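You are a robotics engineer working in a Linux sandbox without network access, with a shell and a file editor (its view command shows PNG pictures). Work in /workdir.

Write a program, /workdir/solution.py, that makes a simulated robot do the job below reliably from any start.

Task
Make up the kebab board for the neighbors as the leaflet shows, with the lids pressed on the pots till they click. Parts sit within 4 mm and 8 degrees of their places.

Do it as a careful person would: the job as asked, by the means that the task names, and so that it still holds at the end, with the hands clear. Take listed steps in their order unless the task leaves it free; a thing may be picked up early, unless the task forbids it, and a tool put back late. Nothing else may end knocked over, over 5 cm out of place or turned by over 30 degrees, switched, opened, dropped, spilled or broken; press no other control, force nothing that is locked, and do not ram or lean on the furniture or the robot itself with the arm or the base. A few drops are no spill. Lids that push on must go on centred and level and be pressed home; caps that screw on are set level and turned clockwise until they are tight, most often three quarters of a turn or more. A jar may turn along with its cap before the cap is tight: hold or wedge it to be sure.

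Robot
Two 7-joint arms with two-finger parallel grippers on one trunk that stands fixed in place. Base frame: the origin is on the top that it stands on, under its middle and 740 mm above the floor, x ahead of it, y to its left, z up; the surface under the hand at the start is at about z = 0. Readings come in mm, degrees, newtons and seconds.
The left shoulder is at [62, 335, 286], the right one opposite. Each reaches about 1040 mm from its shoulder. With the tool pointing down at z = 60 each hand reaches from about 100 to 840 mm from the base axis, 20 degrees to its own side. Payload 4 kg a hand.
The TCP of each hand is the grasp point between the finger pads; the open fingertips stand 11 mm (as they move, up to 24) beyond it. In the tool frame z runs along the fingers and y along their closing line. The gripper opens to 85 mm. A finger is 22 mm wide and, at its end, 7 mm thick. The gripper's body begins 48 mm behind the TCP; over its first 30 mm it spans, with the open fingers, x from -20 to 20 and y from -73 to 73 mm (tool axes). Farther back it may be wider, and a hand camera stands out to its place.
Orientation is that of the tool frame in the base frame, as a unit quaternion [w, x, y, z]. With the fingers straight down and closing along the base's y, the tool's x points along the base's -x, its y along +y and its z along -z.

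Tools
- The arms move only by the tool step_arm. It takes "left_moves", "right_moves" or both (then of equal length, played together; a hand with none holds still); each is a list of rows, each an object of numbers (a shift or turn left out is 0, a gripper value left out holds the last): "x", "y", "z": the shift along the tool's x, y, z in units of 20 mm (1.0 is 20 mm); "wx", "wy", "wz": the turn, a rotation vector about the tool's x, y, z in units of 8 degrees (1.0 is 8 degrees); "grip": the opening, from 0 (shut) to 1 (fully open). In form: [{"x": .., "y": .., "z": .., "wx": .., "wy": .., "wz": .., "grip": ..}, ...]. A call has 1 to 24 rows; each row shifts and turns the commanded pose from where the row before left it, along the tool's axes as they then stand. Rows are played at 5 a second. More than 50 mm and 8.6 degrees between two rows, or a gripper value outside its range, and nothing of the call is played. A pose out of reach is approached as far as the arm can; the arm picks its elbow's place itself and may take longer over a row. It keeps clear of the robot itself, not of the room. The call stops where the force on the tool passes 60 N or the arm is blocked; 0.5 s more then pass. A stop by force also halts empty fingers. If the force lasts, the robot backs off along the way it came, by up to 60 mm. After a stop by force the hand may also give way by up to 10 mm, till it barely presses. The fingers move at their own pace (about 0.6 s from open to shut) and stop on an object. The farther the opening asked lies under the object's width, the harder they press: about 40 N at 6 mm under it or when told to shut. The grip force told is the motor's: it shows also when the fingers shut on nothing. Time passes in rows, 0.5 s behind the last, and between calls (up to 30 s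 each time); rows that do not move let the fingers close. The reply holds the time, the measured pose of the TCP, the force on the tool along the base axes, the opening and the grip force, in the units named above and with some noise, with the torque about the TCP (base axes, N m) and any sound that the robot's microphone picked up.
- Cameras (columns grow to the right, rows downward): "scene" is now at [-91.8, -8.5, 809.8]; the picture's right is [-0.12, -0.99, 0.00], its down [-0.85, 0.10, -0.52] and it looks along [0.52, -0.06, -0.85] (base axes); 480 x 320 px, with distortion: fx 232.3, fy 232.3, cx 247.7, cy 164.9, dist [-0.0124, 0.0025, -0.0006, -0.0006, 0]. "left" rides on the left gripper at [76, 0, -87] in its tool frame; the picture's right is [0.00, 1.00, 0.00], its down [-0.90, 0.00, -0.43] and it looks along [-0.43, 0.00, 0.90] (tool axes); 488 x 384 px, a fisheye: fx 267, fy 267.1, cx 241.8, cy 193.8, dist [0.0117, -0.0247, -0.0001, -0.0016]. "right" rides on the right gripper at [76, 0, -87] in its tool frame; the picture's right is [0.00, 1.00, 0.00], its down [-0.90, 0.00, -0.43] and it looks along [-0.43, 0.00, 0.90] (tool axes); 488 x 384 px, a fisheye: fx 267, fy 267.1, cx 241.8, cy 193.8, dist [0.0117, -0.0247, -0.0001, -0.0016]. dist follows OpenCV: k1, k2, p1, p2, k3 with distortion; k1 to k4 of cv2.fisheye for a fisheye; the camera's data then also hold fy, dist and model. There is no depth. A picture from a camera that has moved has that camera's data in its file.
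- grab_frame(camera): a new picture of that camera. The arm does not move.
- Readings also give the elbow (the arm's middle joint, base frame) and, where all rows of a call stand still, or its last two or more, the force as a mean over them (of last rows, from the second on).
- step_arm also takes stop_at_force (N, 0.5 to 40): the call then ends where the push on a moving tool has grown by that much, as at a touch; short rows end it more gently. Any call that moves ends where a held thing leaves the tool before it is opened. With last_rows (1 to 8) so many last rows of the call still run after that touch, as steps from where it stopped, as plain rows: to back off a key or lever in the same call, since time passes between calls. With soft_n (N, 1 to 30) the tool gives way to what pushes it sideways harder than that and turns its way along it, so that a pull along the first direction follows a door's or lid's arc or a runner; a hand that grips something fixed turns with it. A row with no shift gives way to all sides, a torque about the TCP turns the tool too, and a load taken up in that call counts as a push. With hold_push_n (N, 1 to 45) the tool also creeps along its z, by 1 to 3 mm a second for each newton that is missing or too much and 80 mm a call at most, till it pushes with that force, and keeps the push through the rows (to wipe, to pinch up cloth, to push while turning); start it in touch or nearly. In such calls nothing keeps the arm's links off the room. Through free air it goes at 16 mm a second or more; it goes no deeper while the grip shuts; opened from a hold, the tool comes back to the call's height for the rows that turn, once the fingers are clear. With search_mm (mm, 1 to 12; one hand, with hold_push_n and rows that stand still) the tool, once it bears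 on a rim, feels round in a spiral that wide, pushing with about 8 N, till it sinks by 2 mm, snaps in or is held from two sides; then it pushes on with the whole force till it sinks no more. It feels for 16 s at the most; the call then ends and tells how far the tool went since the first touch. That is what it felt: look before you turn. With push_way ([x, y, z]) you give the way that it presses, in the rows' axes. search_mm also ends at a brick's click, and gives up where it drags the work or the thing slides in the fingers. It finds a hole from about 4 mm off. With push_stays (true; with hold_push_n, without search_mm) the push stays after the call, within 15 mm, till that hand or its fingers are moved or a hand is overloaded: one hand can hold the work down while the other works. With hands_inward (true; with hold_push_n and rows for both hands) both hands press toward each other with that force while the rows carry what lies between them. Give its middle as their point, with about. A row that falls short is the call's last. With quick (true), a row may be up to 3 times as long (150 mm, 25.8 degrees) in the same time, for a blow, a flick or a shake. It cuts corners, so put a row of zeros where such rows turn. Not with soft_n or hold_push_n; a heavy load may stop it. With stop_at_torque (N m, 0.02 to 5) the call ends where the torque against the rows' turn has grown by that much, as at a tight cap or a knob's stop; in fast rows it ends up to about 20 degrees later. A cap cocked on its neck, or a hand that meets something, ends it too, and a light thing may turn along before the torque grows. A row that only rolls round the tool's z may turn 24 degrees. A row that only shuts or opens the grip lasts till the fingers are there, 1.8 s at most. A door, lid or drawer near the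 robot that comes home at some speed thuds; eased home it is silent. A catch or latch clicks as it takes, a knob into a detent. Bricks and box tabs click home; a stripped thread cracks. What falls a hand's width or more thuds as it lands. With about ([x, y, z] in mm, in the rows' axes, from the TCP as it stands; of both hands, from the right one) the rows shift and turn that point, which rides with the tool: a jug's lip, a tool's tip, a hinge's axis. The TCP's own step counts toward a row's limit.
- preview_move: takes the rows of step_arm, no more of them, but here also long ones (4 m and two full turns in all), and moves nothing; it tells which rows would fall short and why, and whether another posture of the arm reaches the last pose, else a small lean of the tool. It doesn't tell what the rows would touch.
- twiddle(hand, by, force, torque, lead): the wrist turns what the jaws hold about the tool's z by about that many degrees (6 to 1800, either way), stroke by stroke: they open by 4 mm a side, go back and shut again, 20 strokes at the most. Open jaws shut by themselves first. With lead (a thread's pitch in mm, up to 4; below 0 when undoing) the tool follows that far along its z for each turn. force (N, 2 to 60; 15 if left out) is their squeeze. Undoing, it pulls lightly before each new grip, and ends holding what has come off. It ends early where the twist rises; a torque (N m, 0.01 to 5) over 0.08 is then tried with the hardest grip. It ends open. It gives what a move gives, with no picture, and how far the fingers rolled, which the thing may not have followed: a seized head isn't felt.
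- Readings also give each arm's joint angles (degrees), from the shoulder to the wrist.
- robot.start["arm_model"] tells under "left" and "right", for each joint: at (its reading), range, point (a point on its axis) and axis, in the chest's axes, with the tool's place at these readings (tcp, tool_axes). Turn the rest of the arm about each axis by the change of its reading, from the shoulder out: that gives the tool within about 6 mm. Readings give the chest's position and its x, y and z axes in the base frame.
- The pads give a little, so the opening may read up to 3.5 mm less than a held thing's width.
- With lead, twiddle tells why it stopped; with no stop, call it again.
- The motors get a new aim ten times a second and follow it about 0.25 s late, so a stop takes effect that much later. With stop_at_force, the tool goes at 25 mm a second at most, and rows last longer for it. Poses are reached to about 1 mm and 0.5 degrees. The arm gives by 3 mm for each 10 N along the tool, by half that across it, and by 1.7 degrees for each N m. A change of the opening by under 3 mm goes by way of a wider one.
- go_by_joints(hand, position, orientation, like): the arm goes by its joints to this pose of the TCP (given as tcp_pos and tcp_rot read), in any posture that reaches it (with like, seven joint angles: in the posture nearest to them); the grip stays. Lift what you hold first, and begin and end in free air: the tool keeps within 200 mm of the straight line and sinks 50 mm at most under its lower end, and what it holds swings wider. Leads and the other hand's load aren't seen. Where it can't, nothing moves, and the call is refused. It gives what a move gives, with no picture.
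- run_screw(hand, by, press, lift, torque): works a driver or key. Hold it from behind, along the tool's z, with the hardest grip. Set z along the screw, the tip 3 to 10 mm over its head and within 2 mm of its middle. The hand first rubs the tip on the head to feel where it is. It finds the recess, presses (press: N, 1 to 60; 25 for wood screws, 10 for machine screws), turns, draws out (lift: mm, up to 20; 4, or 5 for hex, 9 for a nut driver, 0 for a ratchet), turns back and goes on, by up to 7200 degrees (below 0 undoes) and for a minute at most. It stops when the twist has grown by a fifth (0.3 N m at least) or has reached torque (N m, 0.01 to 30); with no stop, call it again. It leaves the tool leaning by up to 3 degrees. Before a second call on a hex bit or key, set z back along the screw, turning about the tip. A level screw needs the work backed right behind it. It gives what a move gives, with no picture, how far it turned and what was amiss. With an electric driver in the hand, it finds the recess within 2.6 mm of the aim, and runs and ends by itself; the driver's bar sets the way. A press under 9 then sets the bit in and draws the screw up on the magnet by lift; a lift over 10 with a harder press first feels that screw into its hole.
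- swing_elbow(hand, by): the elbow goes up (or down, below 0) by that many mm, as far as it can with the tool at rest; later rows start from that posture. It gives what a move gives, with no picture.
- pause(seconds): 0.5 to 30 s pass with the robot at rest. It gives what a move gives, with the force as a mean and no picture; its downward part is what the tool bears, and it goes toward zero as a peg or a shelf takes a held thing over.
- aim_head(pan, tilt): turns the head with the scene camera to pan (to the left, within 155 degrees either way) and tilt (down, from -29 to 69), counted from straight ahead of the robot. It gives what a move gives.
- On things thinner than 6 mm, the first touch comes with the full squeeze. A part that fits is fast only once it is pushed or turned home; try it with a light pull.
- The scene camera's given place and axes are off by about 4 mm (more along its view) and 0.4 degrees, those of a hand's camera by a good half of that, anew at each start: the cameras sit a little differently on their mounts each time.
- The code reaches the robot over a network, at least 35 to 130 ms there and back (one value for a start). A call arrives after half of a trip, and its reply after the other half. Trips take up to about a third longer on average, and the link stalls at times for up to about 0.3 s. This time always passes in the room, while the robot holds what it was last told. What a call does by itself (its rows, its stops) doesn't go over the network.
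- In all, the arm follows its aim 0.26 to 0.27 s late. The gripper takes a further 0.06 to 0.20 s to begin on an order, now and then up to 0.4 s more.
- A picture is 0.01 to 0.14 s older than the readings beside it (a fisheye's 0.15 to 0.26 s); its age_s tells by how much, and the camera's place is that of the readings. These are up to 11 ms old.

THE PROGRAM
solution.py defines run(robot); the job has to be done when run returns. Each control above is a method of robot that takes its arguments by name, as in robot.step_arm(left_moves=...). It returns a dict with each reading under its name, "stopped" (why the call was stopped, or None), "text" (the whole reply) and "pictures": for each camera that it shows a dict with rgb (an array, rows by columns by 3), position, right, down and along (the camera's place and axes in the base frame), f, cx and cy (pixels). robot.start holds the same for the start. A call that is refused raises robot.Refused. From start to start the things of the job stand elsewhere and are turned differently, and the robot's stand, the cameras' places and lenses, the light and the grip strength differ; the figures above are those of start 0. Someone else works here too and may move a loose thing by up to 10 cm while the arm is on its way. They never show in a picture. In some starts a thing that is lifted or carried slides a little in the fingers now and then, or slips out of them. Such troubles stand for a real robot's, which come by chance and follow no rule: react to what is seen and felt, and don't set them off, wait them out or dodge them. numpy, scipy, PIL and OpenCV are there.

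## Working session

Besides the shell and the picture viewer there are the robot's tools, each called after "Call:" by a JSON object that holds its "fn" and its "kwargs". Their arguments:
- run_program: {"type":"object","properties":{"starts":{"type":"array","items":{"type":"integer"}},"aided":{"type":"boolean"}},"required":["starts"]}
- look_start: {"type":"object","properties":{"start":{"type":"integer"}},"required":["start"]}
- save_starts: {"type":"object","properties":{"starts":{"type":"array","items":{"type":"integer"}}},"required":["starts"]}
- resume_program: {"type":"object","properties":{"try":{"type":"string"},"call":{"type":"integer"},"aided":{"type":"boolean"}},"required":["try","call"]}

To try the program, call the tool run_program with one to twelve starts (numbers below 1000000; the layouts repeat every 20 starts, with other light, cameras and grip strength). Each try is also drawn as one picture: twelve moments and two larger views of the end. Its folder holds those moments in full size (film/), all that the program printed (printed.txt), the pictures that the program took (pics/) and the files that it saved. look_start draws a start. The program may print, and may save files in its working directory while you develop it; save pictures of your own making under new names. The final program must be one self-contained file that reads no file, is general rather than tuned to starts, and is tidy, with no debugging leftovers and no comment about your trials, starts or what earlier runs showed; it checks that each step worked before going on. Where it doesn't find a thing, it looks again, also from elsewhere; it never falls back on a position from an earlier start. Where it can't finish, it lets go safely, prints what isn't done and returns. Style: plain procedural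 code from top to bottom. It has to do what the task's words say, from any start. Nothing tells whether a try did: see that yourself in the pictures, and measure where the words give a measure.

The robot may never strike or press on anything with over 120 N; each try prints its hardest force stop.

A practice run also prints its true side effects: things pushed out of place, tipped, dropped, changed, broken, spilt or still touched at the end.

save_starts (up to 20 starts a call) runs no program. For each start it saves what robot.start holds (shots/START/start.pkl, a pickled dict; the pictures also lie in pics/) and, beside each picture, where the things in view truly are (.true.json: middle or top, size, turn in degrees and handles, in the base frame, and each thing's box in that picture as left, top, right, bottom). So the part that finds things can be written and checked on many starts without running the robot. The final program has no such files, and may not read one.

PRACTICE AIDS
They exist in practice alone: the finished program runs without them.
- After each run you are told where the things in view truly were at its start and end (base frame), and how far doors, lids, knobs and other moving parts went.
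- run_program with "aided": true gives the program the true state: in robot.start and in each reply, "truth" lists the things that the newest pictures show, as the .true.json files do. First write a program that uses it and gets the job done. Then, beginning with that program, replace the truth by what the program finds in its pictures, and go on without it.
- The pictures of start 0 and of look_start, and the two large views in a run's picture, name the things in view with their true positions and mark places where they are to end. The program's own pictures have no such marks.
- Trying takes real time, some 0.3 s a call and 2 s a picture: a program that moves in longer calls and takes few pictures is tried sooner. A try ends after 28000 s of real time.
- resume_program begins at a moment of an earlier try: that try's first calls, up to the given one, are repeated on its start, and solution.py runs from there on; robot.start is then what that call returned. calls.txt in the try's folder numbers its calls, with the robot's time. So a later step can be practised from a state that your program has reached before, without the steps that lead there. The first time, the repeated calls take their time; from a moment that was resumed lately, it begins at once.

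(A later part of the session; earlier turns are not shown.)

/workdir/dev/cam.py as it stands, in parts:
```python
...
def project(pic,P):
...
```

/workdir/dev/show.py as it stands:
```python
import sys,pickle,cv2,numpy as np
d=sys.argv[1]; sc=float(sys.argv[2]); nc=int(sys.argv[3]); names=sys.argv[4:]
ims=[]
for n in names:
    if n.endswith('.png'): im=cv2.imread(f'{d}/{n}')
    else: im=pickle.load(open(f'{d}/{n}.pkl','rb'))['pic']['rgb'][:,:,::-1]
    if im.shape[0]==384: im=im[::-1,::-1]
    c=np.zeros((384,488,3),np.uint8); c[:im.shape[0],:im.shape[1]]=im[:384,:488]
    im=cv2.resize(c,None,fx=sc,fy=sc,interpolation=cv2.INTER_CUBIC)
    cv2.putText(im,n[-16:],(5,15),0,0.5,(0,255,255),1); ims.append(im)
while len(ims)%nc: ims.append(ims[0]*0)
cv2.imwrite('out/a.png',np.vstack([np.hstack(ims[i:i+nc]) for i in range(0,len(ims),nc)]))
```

View /workdir/out/a.png

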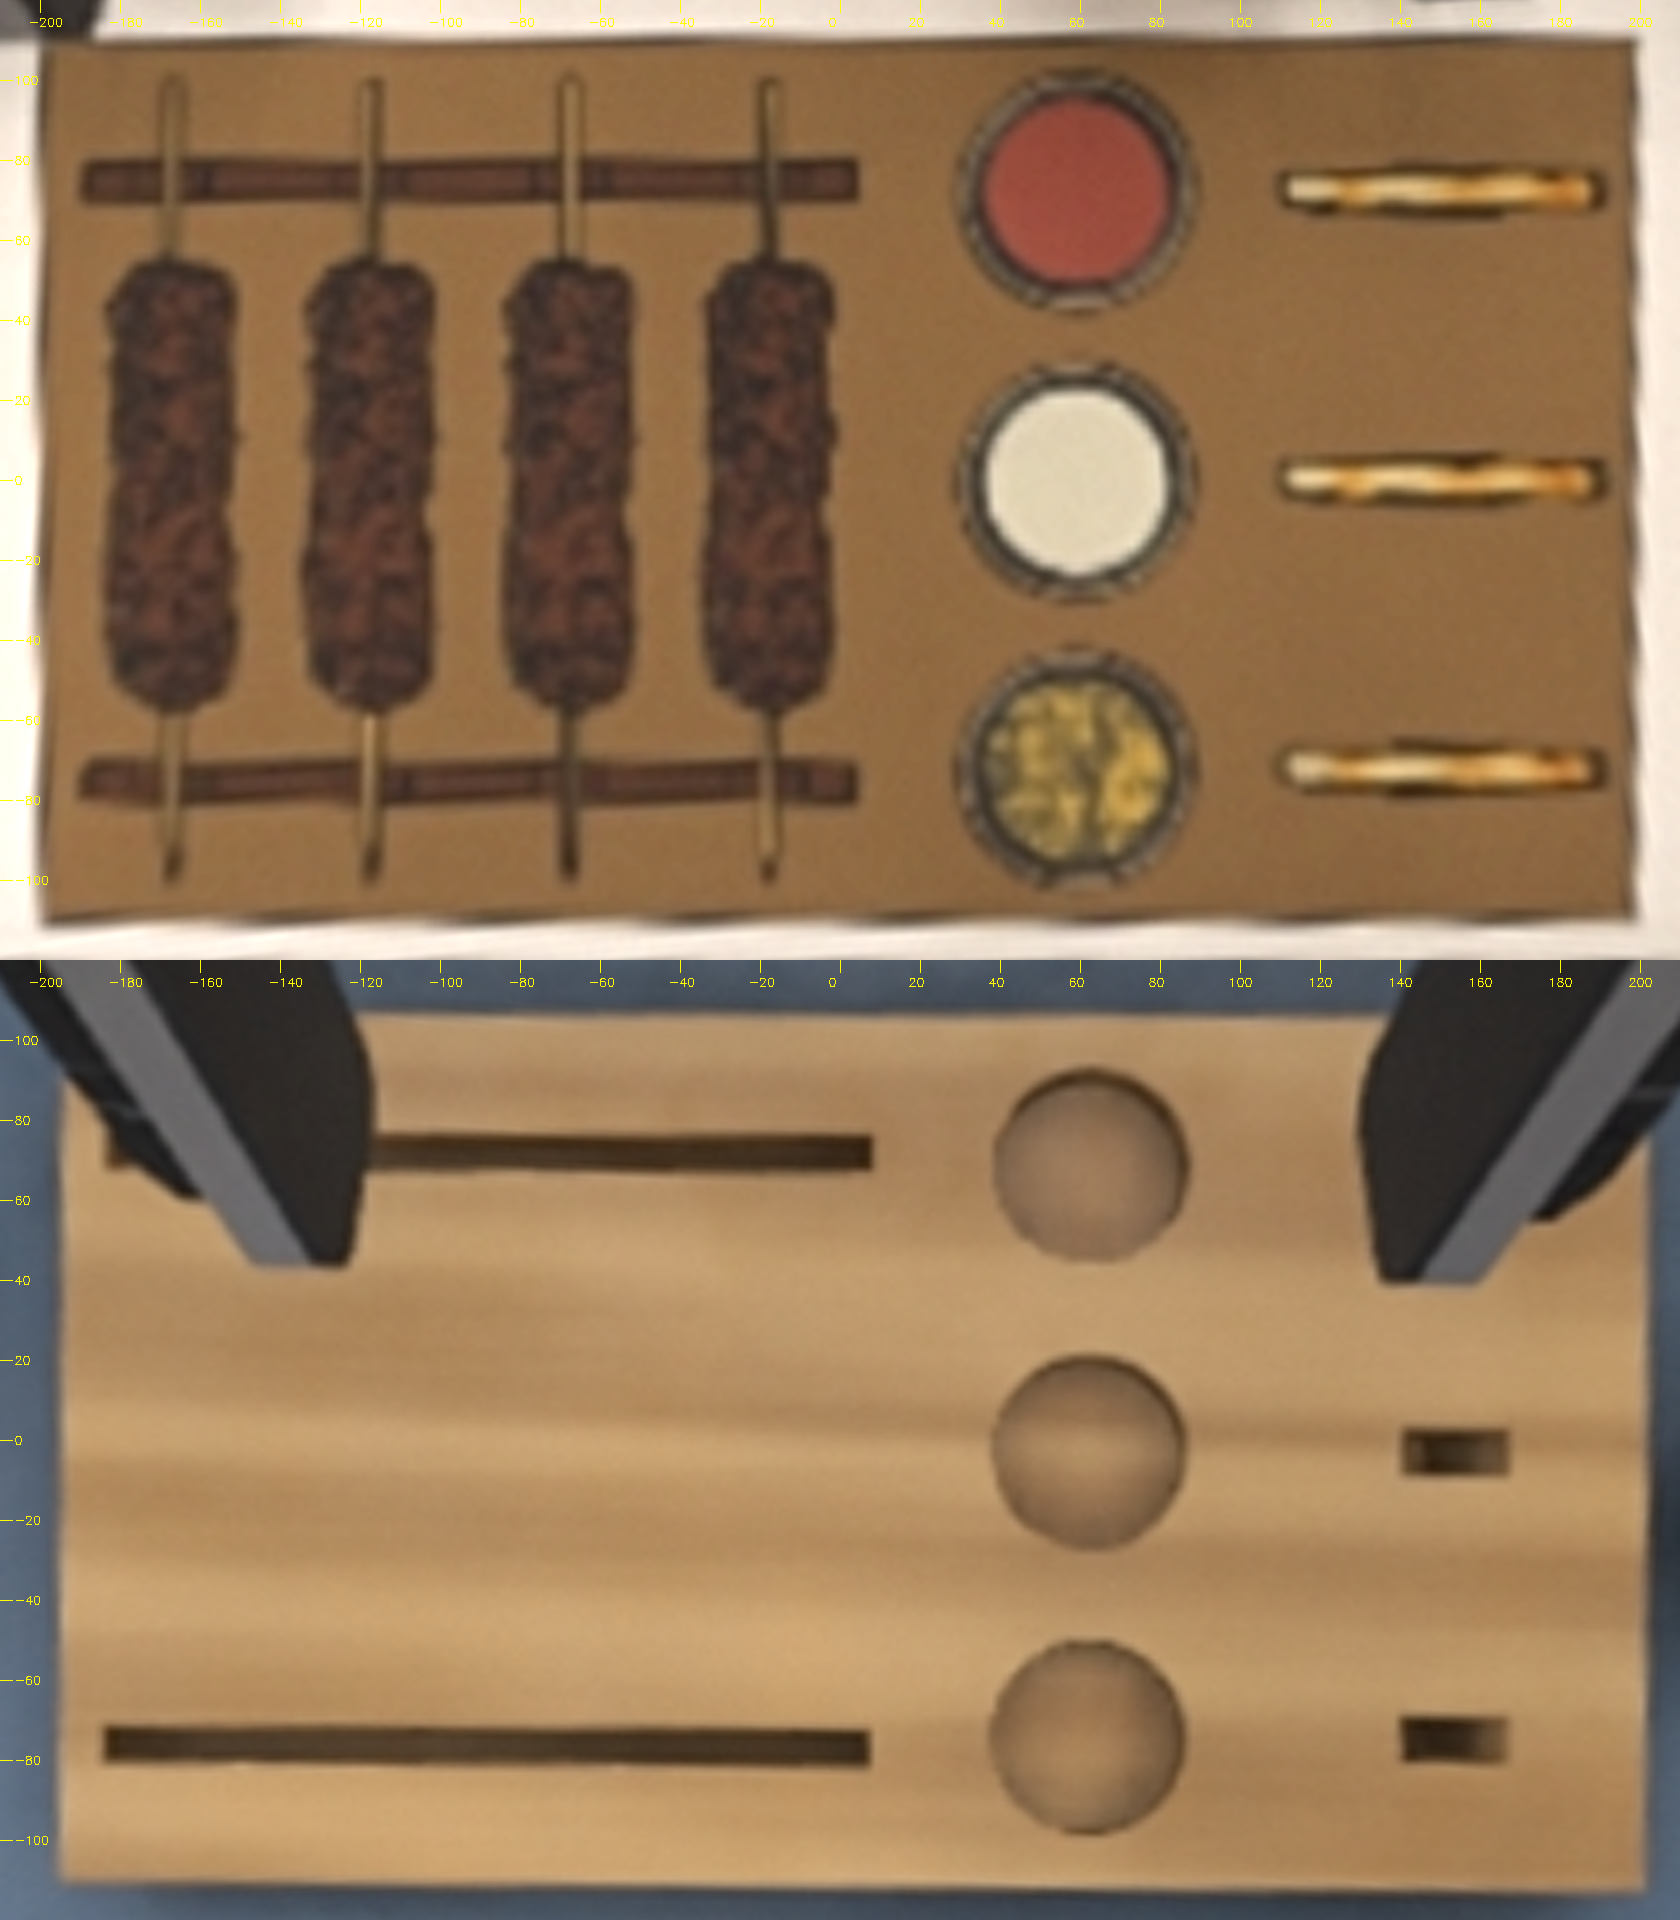

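```bash
cd /workdir; cat > dev/t3.py <<'E'
import sys; sys.path.insert(0,'dev')
from cam import *
import pickle
from scipy.spatial.transform import Rotation as Rot
from scipy.optimize import least_squares
from scipy import ndimage as ndi
np.set_printoptions(precision=2,suppress=True,linewidth=170)
def quatR(q): return Rot.from_quat([q[1],q[2],q[3],q[0]]).as_matrix()
for s in range(0,20,3):
    st=pickle.load(open(f'shots/{s}/start.pkl','rb'))
    for h in ['left','right']:
        pic=st['pictures'][h]; R=quatR(st[h+'_tcp_rot'])
        print(s,h,R.T@(pic['position']-np.array(st[h+'_tcp_pos'])),np.round(R.T@pic['along'],4).tolist(),np.round(R.T@pic['right'],4).tolist(),pic['f'],pic['fy'],pic['cx'],pic['cy'],pic['dist'].tolist(),pic['age_s'])
D=[pickle.load(open(f'runs/004_start0/{n}.pkl','rb')) for n in ['board%d%d'%(i,j) for i in range(5) for j in range(2)]+['boardtop','keb0','keb1','keb2','rest1']]+[pickle.load(open(f'runs/003_start0/leaf{i}.pkl','rb')) for i in range(9)]
for d in D[::3]:
    pic=d['pic'];R=quatR(d['r']['left_tcp_rot'])
    print(R.T@(pic['position']-np.array(d['r']['left_tcp_pos'])),np.round(R.T@pic['along'],4).tolist(),pic['age_s'])
def fixed(pic,c):
    A=np.array([pic['right'],pic['down'],pic['along']]).T
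    B=A@Rot.from_rotvec(np.radians(c[3:6])).as_matrix()
    q=dict(pic,position=pic['position']+A@c[:3],right=B[:,0],down=B[:,1],along=B[:,2])
    if len(c)>6: q['f']=pic['f']*(1+c[6]/100); q['fy']=pic['fy']*(1+c[6]/100)
    return q
def rect(u,v,a,b,na,nb):
    P=[];N=[]
    for s in (-1,1):
        for t in np.linspace(-1,1,na): P.append((u+t*(a-3),v+s*b)); N.append((0,s))
        for t in np.linspace(-1,1,nb)*(nb>1): P.append((u+s*a,v+t*(b-3))); N.append((s,0))
    return P,N
def model(m):
    gu,gv,gl,gw,pu,pv,pr,su,sv,sl,sw,bl,bw=m
    P=[];N=[];K=[]
    def add(p,n,k): P.extend(p);N.extend(n);K.extend([k]*len(p))
    for s in (-1,1): add(*rect(gu,s*gv,gl/2,gw/2,20,2),0)
    for s in (-1,0,1):
        a=np.arange(20)*np.pi/10; n=np.stack([np.cos(a),np.sin(a)],1)
        add(n*pr+(pu,s*pv),n,1); add(*rect(su,s*sv,sl/2,sw/2,4,2),2)
    add(*rect(0,0,bl/2,bw/2,30,16),3)
    return np.array(P),np.array(N),np.array(K)
def world(b,m):
    P,N,K=model(m); a=np.radians(b[2]); E=np.array([[np.cos(a),np.sin(a),0],[-np.sin(a),np.cos(a),0]])
    return P@E+(b[0],b[1],b[3]),N@E,K
m0=np.array([-92,75,193.2,9.2,60,72,24.7,152,72,27,11.5,400,220.]); b0=np.array([334,-17,-89,28.])
def measure(pic,b,m,reach):
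    P,N,K=world(b,m); T=np.cross(N,[0,0,1])
    uv=project(pic,P); t=project(pic,P+T)-uv; t/=np.linalg.norm(t,axis=1)[:,None]+1e-9
    n=np.stack([t[:,1],-t[:,0]],1); n*=np.sign(((project(pic,P+N)-uv)*n).sum(1))[:,None]
    s=np.arange(-reach-1,reach+1.01,0.25)
    G=uv[:,None,None]+s[None,:,None,None]*n[:,None,None]+np.array([-1,0,1.])[None,None,:,None]*t[:,None,None]
    im=pic['rgb'].astype(np.float32)
    prof=np.stack([ndi.map_coordinates(im[...,c],[G[...,1],G[...,0]],order=3,mode='nearest').mean(2) for c in range(3)],-1)
    f=prof[...,0]*np.where(K==3,-1,1)[:,None]
    g=ndi.gaussian_filter1d(f,2,axis=1,order=1)*4
    i=np.argmax(g[:,4:-4],1)+4; r=np.arange(len(i))
    a,bb,c=g[r,i-1],g[r,i],g[r,i+1]
    off=s[i]+0.25*0.5*(a-c)/np.minimum(a-2*bb+c,-1e-6)
    ok=(bb>6)&(i>4)&(i<len(s)-5)&(uv[:,0]>8)&(uv[:,0]<480)&(uv[:,1]>8)&(uv[:,1]<376)&(np.hypot(uv[:,0]-242,uv[:,1]-194)<265)
    ok&=~((uv[:,1]>225))
    ok&=~((K==3)&(((pic['position']-P)*N).sum(1)>0))
    return ok,uv+off[:,None]*n,n
pics=[d['pic'] for d in D]
for freem in (0,1,2):
  c=np.zeros(7);b=b0.copy();m=m0.copy()
  for reach in (6,4,2,2):
    M=[measure(fixed(p,c),b,m,reach) for p in pics]
    def un(x):
        cc=x[:7].copy(); 
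        if freem<2: cc[6]=0
        return cc,x[7:11],(x[11:] if freem else m0)
    def res(x,split=False):
        c,b,m=un(x); P,N,K=world(b,m)
        r=[((project(fixed(p,c),P[ok])-q[ok])*n[ok]).sum(1) for p,(ok,q,n) in zip(pics,M)]
        return r if split else np.concatenate(r+[0.01*(x[11:]-m0),[0.01*x[6]]])
    x=least_squares(res,np.r_[c,b,m],loss='soft_l1',f_scale=0.3).x; c,b,m=un(x)
  print('c',c,'b',b,'\nm',m)
  print(np.array([np.median(np.abs(r)) if len(r) else 0 for r in res(x,True)]))
for p,(ok,q,n),d in zip(pics,M,D):
    if ok.sum()<40: continue
    def res(x):
        P,N,K=world(x,m); return ((project(fixed(p,c),P[ok])-q[ok])*n[ok]).sum(1)
    o=least_squares(res,b,loss='soft_l1',f_scale=0.3)
    print(d['r']['left_tcp_pos'],ok.sum(),o.x-b,np.median(np.abs(o.fun)).round(3))
E
python3 dev/t3.py
```

```text
0 left [ 76.    0.8 -85.6] [-0.4315, 0.0, 0.9021] [-0.0004, 1.0, -0.0003] 267.0 267.1 241.8 193.8 [0.0117, -0.0247, -0.0001, -0.0016] 0.234
0 right [ 75.8  -0.4 -86.5] [-0.4324, -0.0004, 0.9017] [-0.0019, 1.0, -0.0005] 267.0 267.1 241.8 193.8 [0.0117, -0.0247, -0.0001, -0.0016] 0.236
3 left [ 76.5  -0.4 -85.9] [-0.4306, 0.0012, 0.9025] [0.0019, 1.0, -0.0005] 267.0 267.1 241.8 193.8 [0.0117, -0.0247, -0.0001, -0.0016] 0.198
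3 right [ 75.6    0.25 -86.6 ] [-0.4305, 0.0003, 0.9026] [-0.0002, 1.0, -0.0005] 267.0 267.1 241.8 193.8 [0.0117, -0.0247, -0.0001, -0.0016] 0.172
6 left [ 77.1   0.2 -85.6] [-0.4311, -0.0003, 0.9023] [0.0009, 1.0, 0.0007] 267.0 267.1 241.8 193.8 [0.0117, -0.0247, -0.0001, -0.0016] 0.178
6 right [ 75.6  -0.2 -86.8] [-0.4318, -0.0006, 0.9019] [0.0009, 1.0, 0.001] 267.0 267.1 241.8 193.8 [0.0117, -0.0247, -0.0001, -0.0016] 0.243
9 left [ 76.4   0.8 -85.8] [-0.4303, 0.0007, 0.9027] [0.0001, 1.0, -0.0006] 267.0 267.1 241.8 193.8 [0.0117, -0.0247, -0.0001, -0.0016] 0.19
9 right [ 75.7  -0.1 -86.9] [-0.4301, 0.0002, 0.9028] [0.0, 1.0, -0.0003] 267.0 267.1 241.8 193.8 [0.0117, -0.0247, -0.0001, -0.0016] 0.225
12 left [ 76.8    0.28 -85.5 ] [-0.43, 0.0001, 0.9028] [-0.0002, 1.0, -0.0002] 267.0 267.1 241.8 193.8 [0.0117, -0.0247, -0.0001, -0.0016] 0.202
12 right [ 75.7   0.  -86.7] [-0.4298, 0.0003, 0.9029] [0.0012, 1.0, 0.0003] 267.0 267.1 241.8 193.8 [0.0117, -0.0247, -0.0001, -0.0016] 0.228
15 left [ 75.7   -0.55 -85.7 ] [-0.4313, -0.0012, 0.9022] [-0.0005, 1.0, 0.0011] 267.0 267.1 241.8 193.8 [0.0117, -0.0247, -0.0001, -0.0016] 0.178
15 right [ 75.9   0.  -86.7] [-0.4311, -0.0004, 0.9022] [0.0014, 1.0, 0.001] 267.0 267.1 241.8 193.8 [0.0117, -0.0247, -0.0001, -0.0016] 0.211
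18 left [ 75.    0.5 -85.6] [-0.4296, -0.0007, 0.903] [0.0, 1.0, 0.0008] 267.0 267.1 241.8 193.8 [0.0117, -0.0247, -0.0001, -0.0016] 0.201
18 right [ 76.    0.  -86.4] [-0.4294, -0.0007, 0.9031] [0.0, 1.0, 0.0008] 267.0 267.1 241.8 193.8 [0.0117, -0.0247, -0.0001, -0.0016] 0.154
[ 76.21   0.72 -85.64] [-0.4324, -0.0014, 0.9016] 0.218
[ 76.22   0.8  -85.14] [-0.4328, -0.0008, 0.9015] 0.239
[ 76.24   0.52 -85.59] [-0.4317, -0.0003, 0.9021] 0.214
[ 76.27   0.9  -85.45] [-0.4318, -0.0018, 0.9019] 0.226
[ 76.85  -0.02 -85.99] [-0.4313, 0.0002, 0.9022] 0.222
[ 76.6    1.13 -86.37] [-0.4317, -0.0016, 0.902] 0.221
[ 76.5    0.99 -85.91] [-0.4316, -0.0026, 0.9021] 0.232
[ 76.91   0.93 -86.02] [-0.4318, -0.0012, 0.902] 0.238
c [41.3   0.39 -1.51 -0.15  0.36  0.24  0.  ] b [333.16  23.7  -89.5   26.25] 
m [-92.   75.  193.2   9.2  60.   72.   24.7 152.   72.   27.   11.5 400.  220. ]
[0.14 0.17 0.2  0.16 0.22 0.19 0.17 0.2  0.17 0.18 0.1  0.18 0.   0.   0.3  0.11 0.1  0.21 0.11 0.19 0.14 0.11 0.09 0.16]
c [42.18  0.54 -1.56 -0.15  0.37  0.25  0.  ] b [333.3   24.72 -89.49  26.33] 
m [-91.88  74.99 194.31   9.59  60.06  72.    24.63 152.23  72.    26.72  11.89 400.2  219.73]
[0.08 0.1  0.12 0.13 0.17 0.15 0.17 0.14 0.08 0.14 0.11 0.05 0.   0.   0.26 0.1  0.11 0.18 0.12 0.11 0.12 0.08 0.08 0.09]
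c [43.07  0.56 -1.78 -0.14  0.37  0.25  0.08] b [333.26  25.59 -89.49  26.31] 
m [-91.89  74.99 194.31   9.59  60.06  72.01  24.63 152.23  72.    26.72  11.89 400.2  219.74]
[0.08 0.1  0.12 0.12 0.16 0.15 0.16 0.14 0.08 0.14 0.11 0.04 0.   0.   0.28 0.11 0.11 0.18 0.11 0.11 0.12 0.09 0.09 0.09]
[289.9, -150.3, 149.2] 99 [0.08 0.01 0.   0.06] 0.096
[400.6, -151.7, 149.2] 168 [-0.06  0.02 -0.02 -0.06] 0.085
[288.9, -78.2, 151.2] 120 [ 0.01  0.16 -0.    0.18] 0.082
[399.2, -80.6, 149.2] 198 [ 0.1   0.05 -0.02 -0.18] 0.092
[290.5, -0.9, 148.9] 120 [-0.11  0.25  0.02  0.13] 0.094
[400.6, 0.9, 150.4] 200 [ 0.04 -0.15 -0.    0.22] 0.103
[289.0, 80.3, 151.0] 109 [-0.14 -0.15 -0.    0.1 ] 0.088
[400.1, 79.5, 149.4] 161 [ 0.02  0.24 -0.   -0.  ] 0.097
[291.3, 149.2, 150.8] 90 [-0.03 -0.25 -0.02 -0.09] 0.083
[400.2, 151.4, 149.3] 138 [-0.12 -0.08 -0.01 -0.18] 0.088
[330.5, -17.6, 271.6] 159 [ 0.04 -0.02 -0.01 -0.09] 0.106
[379.9, 90.4, 259.5] 126 [-0.2   0.07  0.    0.15] 0.08
[379.8, -9.4, 260.5] 125 [ 0.22 -0.1  -0.02 -0.17] 0.083
[379.4, -110.3, 260.3] 119 [ 0.04 -0.27 -0.01 -0.47] 0.079
[419.6, 90.8, 150.7] 106 [ 0.07 -0.09  0.    0.01] 0.084
[420.4, -10.4, 149.3] 132 [-0.06  0.14  0.02  0.03] 0.082
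[420.6, -110.2, 149.7] 110 [-0.01  0.06 -0.01  0.22] 0.088
[449.5, 89.8, 210.5] 96 [ 0.03 -0.04  0.02  0.02] 0.073
[451.0, -10.5, 210.7] 104 [ 0.05 -0.03  0.01 -0.04] 0.077
[448.2, -108.3, 210.7] 95 [ 0.03 -0.44  0.01 -0.08] 0.061
```

```bash
cd /workdir; cat > dev/base.py <<'E'
import numpy as np, cv2, pickle, os
from scipy.spatial.transform import Rotation as Rot
np.set_printoptions(precision=2,suppress=True,linewidth=170)
S={}; CMD={}
def quatR(q): return Rot.from_quat([q[1],q[2],q[3],q[0]]).as_matrix()
def note(r):
    S['r']=r; return r
def pose(h):
    r=S['r']; return np.array(r[h+'_tcp_pos'],float),quatR(r[h+'_tcp_rot'])
def init(robot):
    S['robot']=robot; note(robot.start)
    for h in ('left','right'): CMD[h]=pose(h)
def down(yaw=0,tilt=0):
    R=np.array([[-1,0,0],[0,1,0],[0,0,-1.]])
    return Rot.from_euler('z',yaw,degrees=True).as_matrix()@Rot.from_euler('y',-tilt,degrees=True).as_matrix()@R
def rows_to(p0,R0,p1,R1,step=40,turn=8,grip=None):
    rv=Rot.from_matrix(R0.T@R1).as_rotvec()
    n=max(1,int(np.ceil(np.linalg.norm(p1-p0)/step)),int(np.ceil(np.degrees(np.linalg.norm(rv))/turn)))
    rows=[];R=R0
    for i in range(n):
        d=R.T@(p1-p0)/n/20; w=np.degrees(rv)/n/8
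        row=dict(x=d[0],y=d[1],z=d[2],wx=w[0],wy=w[1],wz=w[2])
        row={k:float(v) for k,v in row.items()}
        if grip is not None: row['grip']=grip
        rows.append(row); R=R@Rot.from_rotvec(rv/n).as_matrix()
    return rows
def extra(r):
    return [l for l in r['text'].split('\n') if not l.startswith(('t:','left_','right_','chest','head','left joints allow','right joints allow'))]
def move(h,p,R=None,step=40,grip=None,quiet=False,**kw):
    p0,R0=CMD[h]; p=np.array(p,float)
    if R is None: R=R0
    rows=rows_to(p0,R0,p,R,step=step,grip=grip)
    CMD[h]=(p,R)
    for i in range(0,len(rows),24):
        r=note(S['robot'].step_arm(**{h+'_moves':rows[i:i+24]},**kw))
        if r['stopped']: CMD[h]=pose(h); break
    p1,R1=pose(h)
    if not quiet: print(h,'t',r['t'],'to',p,'err',p1-p,np.degrees(Rot.from_matrix(R1@R.T).as_rotvec()),np.round(r[h+'_joint angles']).astype(int),'F',r[h+'_ft_force'],'gap',r[h+'_finger_gap'],r[h+'_grip_force'],*extra(r))
    return r
def fine(h,p,R=None,n=3):
    p=np.array(p,float)
    if R is None: R=CMD[h][1]
    move(h,p,R,quiet=True); E=[]
    for i in range(n+1):
        p1,R1=pose(h); E.append((np.round(p1-p,1).tolist(),round(float(np.degrees(Rot.from_matrix(R1@R.T).magnitude())),2)))
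        if i<n: move(h,CMD[h][0]+p-p1,R@R1.T@CMD[h][1],quiet=True)
    print('fine',h,p,E)
def grip(h,gap):
    r=note(S['robot'].step_arm(**{h+'_moves':[dict(grip=gap/85)]}))
    print('grip',h,gap,'t',r['t'],r[h+'_finger_gap'],r[h+'_grip_force'],r[h+'_ft_force'],*extra(r)); return r
def snap(cam,name,wait=True):
    if wait: note(S['robot'].pause(seconds=0.5))
    r=S['robot'].grab_frame(camera=cam)
    pic=r['pictures'][cam]
    pickle.dump(dict(pic=pic,truth=r.get('truth'),r={k:v for k,v in S['r'].items() if k!='pictures'}),open(name+'.pkl','wb'))
    return pic
E
cat dev/base.py > solution.py; cat >> solution.py <<'E'
def run(robot):
    init(robot)
    B=[t for t in robot.start['truth'] if t['name']=='serving board'][0]['centre']
    move('right',[400,-480,320])
    for h,sg in (('left',1),('right',-1)):
        move(h,[B[0]+30,B[1],260])
        i=0
        for yaw,tilt,dx,dy,z in [(0,0,60,0,200),(0,20,0,0,200),(45,0,30,0,200),(90,0,0,0,200),(90,0,0,80,120),(90,20,0,-60,200),(135,0,0,0,200),(180,0,-40,0,200),(180,0,-40,-100,120),(180,-15,-40,0,200),(225,0,0,0,200),(270,0,0,0,200),(180,0,0,0,260),(90,0,0,0,260),(0,0,0,0,260)]:
            move(h,[B[0]+dx,B[1]+sg*dy,z],down(sg*yaw,tilt)); snap(h,'%s%d'%(h,i)); i+=1
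        for k,(dx,dy,z) in enumerate([(0,0,100),(50,60,80),(-70,-30,90)]):
            fine(h,[B[0]+dx,B[1]+sg*dy,z],down(0,0))
        p=np.array([B[0],B[1],100.])
        move(h,p)
        for k in range(8): move(h,p+[0.3*k,0,0])
        for k in range(8): move(h,p+[2.1,-0.3*k,0])
        for g in (85,70,60,45,30,15,8,0):
            grip(h,g); snap(h,'%sgap%d'%(h,g))
        for g in (0,30,60,85):
            move(h,[B[0],B[1]+90,62],grip=g/85); grip(h,g)
            r=move(h,[B[0],B[1]+90,30],step=2,stop_at_force=4); print(r[h+'_tcp_pos'])
            r=note(robot.pause(seconds=0.5)); print(r[h+'_tcp_pos'],r[h+'_ft_force'])
        move(h,[400,sg*480,320],grip=1)
        move(h,[480,sg*480,320],down(0,30)); snap(h,h+'sill0')
        move(h,[480,sg*480,150],down(0,40)); snap(h,h+'sill1')
        move(h,[400,sg*480,320],down(0,0))
    snap('scene','scene')
E
```

```text
(no output)
```

Call:
{"fn": "run_program", "kwargs": {"starts": [0], "aided": true}}

```text
start 0: the program ran to its end; ended at 261 s after 249 calls; force stops 0; side effects: none; picture: runs/005_start0/film.png
truly, at the start (base frame, mm): serving board middle [334.0, -17.0, 14.0], turned -89.0 degrees; skewer rest middle [509.0, 342.0, 31.0], turned -88.0 degrees; skewer rest middle [549.0, 343.0, 31.0], turned -88.0 degrees; lamb kebab middle [334.0, 445.0, 17.0], turned -18.0 degrees; lamb kebab middle [319.0, 395.0, 17.0], turned -17.0 degrees; lamb kebab middle [304.0, 344.0, 17.0], turned -15.0 degrees; lamb kebab middle [290.0, 293.0, 17.0], turned -14.0 degrees; rice pot middle [309.0, -379.0, 21.0], turned -59.0 degrees; toasted pita middle [443.0, -337.0, 47.0], turned -94.0 degrees; tzatziki pot middle [320.0, -265.0, 21.0], turned 80.0 degrees; toasted pita middle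 [436.0, -437.0, 47.0], turned -94.0 degrees; harissa pot middle [230.0, -535.0, 21.0], turned 30.0 degrees; toasted pita middle [429.0, -537.0, 47.0], turned -94.0 degrees; pot lid middle [604.0, -454.0, 5.0], turned 135.0 degrees; pot lid middle [629.0, -356.0, 5.0], turned -111.0 degrees; pot lid middle [166.0, -290.0, 5.0], turned 64.0 degrees
truly, at the end (base frame, mm): serving board middle [334.0, -17.0, 14.0], turned -89.0 degrees; skewer rest middle [509.0, 342.0, 31.0], turned -88.0 degrees; skewer rest middle [549.0, 343.0, 31.0], turned -88.0 degrees; lamb kebab middle [334.0, 445.0, 17.0], turned -18.0 degrees; lamb kebab middle [319.0, 395.0, 17.0], turned -17.0 degrees; lamb kebab middle [304.0, 344.0, 17.0], turned -15.0 degrees; lamb kebab middle [290.0, 293.0, 17.0], turned -14.0 degrees; rice pot middle [309.0, -379.0, 21.0], turned -59.0 degrees; toasted pita middle [443.0, -337.0, 47.0], turned -94.0 degrees; tzatziki pot middle [320.0, -265.0, 21.0], turned 80.0 degrees; toasted pita middle [436.0, -437.0, 47.0], turned -94.0 degrees; harissa pot middle [230.0, -535.0, 21.0], turned 30.0 degrees; toasted pita middle [429.0, -537.0, 47.0], turned -94.0 degrees; pot lid middle [604.0, -454.0, 5.0], turned 135.0 degrees; pot lid middle [629.0, -356.0, 5.0], turned -111.0 degrees; pot lid middle [166.0, -290.0, 5.0], turned 64.0 degrees
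 30.] err [ 0.3 -1.  21.9] [-0.12  0.    0.  ] [ 32  50 -40  96  40  50  91] F [-0.8, 0.1, -0.1] gap 0.0 28.9 stopped in row 8 (right hand): the force on the tool changed by as much as was asked; the commanded pose now lies on the row's line, as far along as the tool got
[334.3, 72.0, 51.9]
[334.4, 72.2, 51.9] [0.9, 0.2, 0.6]
right t 229.1 to [334.  73.  62.] err [-0.8  0.1 -0.6] [ 0.11 -0.11  0.  ] [ 31  49 -41  96  40  51  92] F [-0.1, 0.4, 0.3] gap 30.2 0.1
grip right 30 t 229.9 30.2 0.0 [0.0, 0.1, -0.1]
right t 232.0 to [334.  73.  30.] err [-0.2 -0.1 21.6] [0.11 0.   0.  ] [ 32  50 -40  96  40  50  91] F [-0.8, -0.2, -0.4] gap 30.2 0.0 stopped in row 8 (right hand): the force on the tool changed by as much as was asked; the commanded pose now lies on the row's line, as far along as the tool got
[333.8, 72.9, 51.6]
[333.9, 73.1, 51.6] [-0.8, -0.5, 0.7]
right t 234.4 to [334.  73.  62.] err [-0.6  0.1 -0.6] [ 0.   -0.11  0.  ] [ 31  49 -41  96  40  51  92] F [-0.1, 0.0, 0.0] gap 60.1 0.0
grip right 60 t 235.2 60.1 0.1 [0.5, 1.0, 0.7]
right t 237.8 to [334.  73.  30.] err [-0.2 -0.4 17. ] [0. 0. 0.] [ 32  50 -40  96  41  49  91] F [0.7, -0.4, 1.8] gap 60.1 0.0 stopped in row 10 (right hand): the force on the tool changed by as much as was asked; the commanded pose now lies on the row's line, as far along as the tool got
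[333.8, 72.6, 47.0]
[333.8, 72.8, 47.0] [-0.1, -0.9, 0.7]
right t 240.2 to [334.  73.  62.] err [-0.4  0.5 -0.3] [0. 0. 0.] [ 31  49 -41  96  40  51  92] F [-0.3, -0.4, 0.1] gap 84.8 0.0
grip right 85 t 241.0 84.8 0.1 [0.1, -0.4, 0.7]
right t 244.4 to [334.  73.  30.] err [-0.4  0.8  9. ] [ 0.11  0.   -0.  ] [ 32  51 -39  96  41  48  90] F [-0.7, -0.3, 1.3] gap 84.8 0.4 stopped in row 14 (right hand): the force on the tool changed by as much as was asked; the commanded pose now lies on the row's line, as far along as the tool got
[333.6, 73.8, 39.0]
[334.3, 73.9, 38.9] [-0.2, 0.2, 0.2]
right t 250.1 to [ 400. -480.  320.] err [1.1 1.1 1.2] [-0.11 -0.    0.  ] [-78  37 -94  92  38  91 163] F [0.0, 1.0, -0.2] gap 84.8 0.1
right t 251.6 to [ 480. -480.  320.] err [0.4 0.9 2.4] [ 0.11 -0.02  0.03] [ -93   40 -105  108   50   58  155] F [0.4, -0.6, -0.5] gap 84.8 0.1
right t 255.9 to [ 480. -480.  150.] err [ 0.5 -0.8  1.7] [-0.07  0.01 -0.15] [-84  48 -77 136 116  30 102] F [0.6, -0.2, 1.2] gap 84.8 0.1
right t 260.3 to [ 400. -480.  320.] err [-0.8  1.6  1. ] [ 0.11 -0.34  0.23] [-79  35 -92  93  35  88 166] F [-0.4, -0.3, 0.5] gap 84.8 0.1
```

```bash
cd /workdir; grep -v "^grip" runs/005_start0/printed.txt | cut -c1-135 | sed -n '2,52p' | sed 's/  */ /g'; grep fine runs/005_start0/printed.txt; python3 dev/show.py runs/005_start0 1 4 leftgap85 leftgap60 leftgap30 leftgap8 leftsill0 leftsill1 rightsill0 rightsill1 left3 left4 left7 scene
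```

```text
left t 3.0 to [364. -17. 260.] err [ 1.3 -0.3 -0.2] [ 0.11 -0.11 0.11] [ 32 25 -25 85 11 72 121] F [0.1, 0.3, -0.3] gap 85.2 0.2
left t 4.0 to [394. -17. 200.] err [ 0.9 -0.1 -0.4] [0.11 0.11 0. ] [ 31 31 -24 88 13 64 122] F [0.1, 0.5, 0.6] gap 85.2 0.0
left t 6.6 to [334. -17. 200.] err [0.9 0. 0. ] [ 0.02 0.19 -0.11] [ 54 20 -12 108 30 48 95] F [0.1, 0.4, 0.6] gap 85.2 0.0
left t 9.8 to [364. -17. 200.] err [ 0.1 -0.3 -0.5] [-0.06 -0.15 -0.08] [42 27 -9 93 5 61 82] F [0.2, -0.4, 0.1] gap 85.2 0.0
left t 12.8 to [334. -17. 200.] err [ 0.3 -0.3 -0.3] [-0.24 0.08 0.16] [51 24 0 97 0 59 39] F [-0.6, 0.3, -0.2] gap 85.2 0.1
left t 15.2 to [334. 63. 120.] err [ 0.6 0. -0.9] [-0.24 0.24 -0.16] [ 45 25 2 114 -2 41 48] F [-0.2, -0.7, 0.1] gap 85.2 0.1
left t 17.9 to [334. -77. 200.] err [ 0.3 1.3 -0.7] [-0.04 -0.27 0.12] [64 42 5 67 7 88 28] F [0.0, 0.1, -0.3] gap 85.2 0.0
left t 21.1 to [334. -17. 200.] err [-0.2 0.8 -0.7] [-0.09 -0.21 -0.03] [61 24 14 97 -6 59 0] F [-0.5, -0.3, -0.3] gap 85.2 0.0
left t 24.1 to [294. -17. 200.] err [ 0.6 0.1 -0.5] [-0.23 -0.11 0.11] [ 74 22 25 102 -11 58 -45] F [-0.9, 0.1, -0.3] gap 85.2 0.1
left t 26.9 to [ 294. -117. 120.] err [-1.1 0.4 -0.4] [-0.11 -0.11 -0.11] [ 75 38 21 91 -16 54 -49] F [0.5, 0.4, -0.6] gap 85.2 0
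left t 29.5 to [294. -17. 200.] err [-0.5 0.1 -0.4] [-0.44 0.18 -0.17] [ 90 19 32 110 4 46 -63] F [0.8, 0.1, 1.0] gap 85.2 0.1
left t 32.5 to [334. -17. 200.] err [ 0.1 -0.1 -1.1] [ 0.04 -0.11 0.13] [ 78 27 38 98 -18 62 -79] F [-0.4, 0.5, 0.2] gap 85.2 0.1
left t 35.4 to [334. -17. 200.] err [-0.2 0.3 -0.6] [-0.16 0. 0.32] [ 85 30 50 98 -25 64 -118] F [0.3, -0.6, -0.4] gap 8
left t 39.6 to [334. -17. 260.] err [ 1.2 -0.2 -0.5] [-0. -0.11 -0.11] [ 72 22 29 91 -11 70 -41] F [0.2, 0.1, 0.2] gap 85.2 0.1
left t 43.8 to [334. -17. 260.] err [ 0.1 0.2 -0.7] [ 0.08 -0.24 0.16] [59 20 10 90 -3 69 42] F [-0.4, -0.9, -0.6] gap 85.2 0.1
left t 48.0 to [334. -17. 260.] err [ 0.6 0.1 -0.5] [-0.34 -0.11 0. ] [ 45 21 -9 90 3 69 125] F [-1.2, 0.5, 0.1] gap 85.2 0.0
fine left [334. -17. 100.] [([1.2, 0.2, -1.4], 0.32), ([-1.1, -0.1, 0.1], 0.58), ([0.2, -0.5, 0.4], 0.26), ([0.5, 0.7, 0.3], 0.16)]
fine left [384. 43. 80.] [([1.1, 0.6, -1.3], 0.28), ([-0.3, 0.0, 0.5], 0.43), ([-0.1, -0.8, -0.2], 0.36), ([0.0, 0.5, 0.8], 0.16)]
fine left [264. -47. 90.] [([0.7, -0.5, -1.2], 0.16), ([-0.6, 1.3, 0.3], 0.26), ([0.2, -1.0, 0.4], 0.5), ([0.3, 0.8, -0.1], 0.26)]
left t 61.4 to [334. -17. 100.] err [0.5 0.1 0.5] [-0.12 0.23 0. ] [ 46 33 -7 104 5 43 124] F [0.9, -0.3, -0.3] gap 85.2 0.0
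left t 62.2 to [334. -17. 100.] err [0. 0. 0.2] [-0. 0. 0.] [ 47 33 -7 104 5 43 124] F [0.0, 0.0, 0.7] gap 85.2 0.1
left t 63.0 to [334.3 -17. 100. ] err [ 1.1 -0.2 0.5] [-0. 0. 0.] [ 47 33 -7 104 5 43 124] F [-0.1, -0.4, 0.0] gap 85.2 0.1
left t 63.8 to [334.6 -17. 100. ] err [ 0.6 -0.2 0.3] [-0. 0. 0.] [ 47 33 -7 104 5 43 124] F [-0.9, 0.4, -0.2] gap 85.2 0.1
left t 64.6 to [334.9 -17. 100. ] err [ 0.1 -0.3 -0.6] [-0. 0. 0.] [ 47 33 -7 104 5 43 124] F [0.1, -0.3, 0.2] gap 85.2 0.1
left t 65.4 to [335.2 -17. 100. ] err [-0.2 -0.3 -0.5] [-0. 0. 0.] [ 47 33 -7 104 5 43 124] F [1.2, -0.7, -0.2] gap 85.2 0.1
left t 66.2 to [335.5 -17. 100. ] err [ 0.9 -0.5 -0.6] [-0. 0. 0.] [ 46 33 -7 104 5 43 124] F [-0.7, -0.2, -0.3] gap 85.2 0.2
left t 67.1 to [335.8 -17. 100. ] err [ 0.4 -0.5 -0.7] [-0. 0. 0.] [ 47 33 -7 104 5 43 124] F [-1.1, 0.1, -0.9] gap 85.2 0.2
left t 68.1 to [336.1 -17. 100. ] err [ 0.1 -0.5 -0.7] [-0. 0. 0.] [ 47 33 -7 104 5 43 124] F [0.0, -1.1, 0.2] gap 85.2 0.0
left t 68.9 to [336.1 -17. 100. ] err [ 0.1 -0.5 -0.7] [-0. 0. 0.] [ 47 33 -7 104 5 43 124] F [-0.4, 0.3, 0.4] gap 85.2 0.1
left t 69.7 to [336.1 -17.3 100. ] err [ 0.1 -0.2 -0.7] [-0. 0. 0.] [ 47 33 -7 104 5 43 124] F [0.7, 0.2, -0.5] gap 85.2 0.0
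left t 70.6 to [336.1 -17.6 100. ] err [ 0.1 0.1 -0.7] [-0. 0. 0.] [ 47 33 -7 104 5 43 124] F [-0.1, 0.5, 0.0] gap 85.2 0.1
left t 71.4 to [336.1 -17.9 100. ] err [ 0. -0.6 -0.7] [-0. 0. 0.] [ 47 34 -7 104 5 43 124] F [-0.9, 0.0, -0.3] gap 85.2 0.1
left t 72.2 to [336.1 -18.2 100. ] err [ 0. -0.2 -0.8] [-0. 0. 0.] [ 47 34 -7 104 5 43 124] F [0.6, -0.1, 0.1] gap 85.2 0.1
left t 73.0 to [336.1 -18.5 100. ] err [ 0. 0.1 -0.7] [-0. 0. 0.] [ 47 34 -7 104 5 43 124] F [-0.1, 0.4, 0.3] gap 85.2 0.0
left t 73.8 to [336.1 -18.8 100. ] err [ 0. 0.4 -0.7] [-0. 0. 0.] [ 47 34 -7 104 5 43 124] F [-0.1, 0.2, -0.4] gap 85.2 0.1
left t 74.6 to [336.1 -19.1 100. ] err [ 0.5 0.1 -0.8] [-0. 0.11 0. ] [ 47 34 -7 103 5 44 124] F [-0.2, 0.3, 0.4] gap 85.2 0
left t 93.3 to [334. 73. 62.] err [ 0.5 0.2 -0.9] [-0.23 0.11 0. ] [ 38 32 -6 119 6 30 131] F [-0.3, -0.5, -0.3] gap 0.0 32.
left t 96.2 to [334. 73. 30.] err [ 0.7 0.3 22. ] [-0. 0.11 0. ] [ 38 33 -6 119 7 28 130] F [-1.4, -0.1, 0.9] gap 0.0 29.9
[334.7, 73.3, 52.0]
[333.9, 73.0, 51.9] [0.4, 0.6, -0.6]
left t 98.8 to [334. 73. 62.] err [-0.5 -0.6 -0.3] [ 0. -0.11 0. ] [ 38 32 -6 118 7 30 130] F [0.4, 0.1, 0.4] gap 30.2 0.0
left t 101.6 to [334. 73. 30.] err [-0.1 -1.1 21.7] [ 0. -0.11 0. ] [ 38 33 -6 119 7 28 130] F [-0.1, 0.1, 0.6] gap 30.2 0.0
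[333.9, 71.9, 51.7]
[333.9, 71.9, 51.7] [0.3, 0.0, 0.5]
left t 104.2 to [334. 73. 62.] err [-0.5 0.7 0. ] [0. 0. 0.] [ 38 32 -7 119 7 30 130] F [-0.2, 0.8, 0.2] gap 60.0 0.2
left t 107.4 to [334. 73. 30.] err [ 0.2 1.2 17. ] [0. 0. 0.] [ 38 34 -6 119 8 27 130] F [0.9, -0.1, 0.9] gap 60.0 0.1 stopped 
[334.2, 74.2, 47.0]
[334.2, 74.2, 47.0] [0.2, -0.6, 1.6]
left t 109.8 to [334. 73. 62.] err [-0.1 0.1 -0.1] [0. 0. 0.] [ 38 32 -7 119 7 30 130] F [0.2, 0.2, -0.3] gap 85.0 0.1
left t 114.0 to [334. 73. 30.] err [ 0.1 -0.3 8.9] [0. 0. 0.] [ 38 35 -7 119 8 26 129] F [0.6, -0.6, 0.0] gap 85.0 0.3 stopped 
[334.1, 72.7, 38.9]
fine left [334. -17. 100.] [([1.2, 0.2, -1.4], 0.32), ([-1.1, -0.1, 0.1], 0.58), ([0.2, -0.5, 0.4], 0.26), ([0.5, 0.7, 0.3], 0.16)]
fine left [384.  43.  80.] [([1.1, 0.6, -1.3], 0.28), ([-0.3, 0.0, 0.5], 0.43), ([-0.1, -0.8, -0.2], 0.36), ([0.0, 0.5, 0.8], 0.16)]
fine left [264. -47.  90.] [([0.7, -0.5, -1.2], 0.16), ([-0.6, 1.3, 0.3], 0.26), ([0.2, -1.0, 0.4], 0.5), ([0.3, 0.8, -0.1], 0.26)]
fine right [334. -17. 100.] [([-1.2, -1.0, -0.7], 0.28), ([0.6, 0.3, 0.3], 0.47), ([0.2, -0.7, 0.1], 0.54), ([0.6, 0.4, 0.1], 0.47)]
fine right [384. -77.  80.] [([-0.4, -1.3, 0.7], 0.41), ([0.6, 0.1, -0.4], 0.49), ([-0.3, 0.4, -0.4], 0.34), ([-0.1, 0.4, 0.4], 0.32)]
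fine right [264.  13.  90.] [([0.4, -1.9, 0.0], 0.34), ([0.7, 0.6, 0.0], 0.58), ([-0.9, 0.2, -0.3], 0.38), ([0.1, -0.1, 0.7], 0.2)]
```

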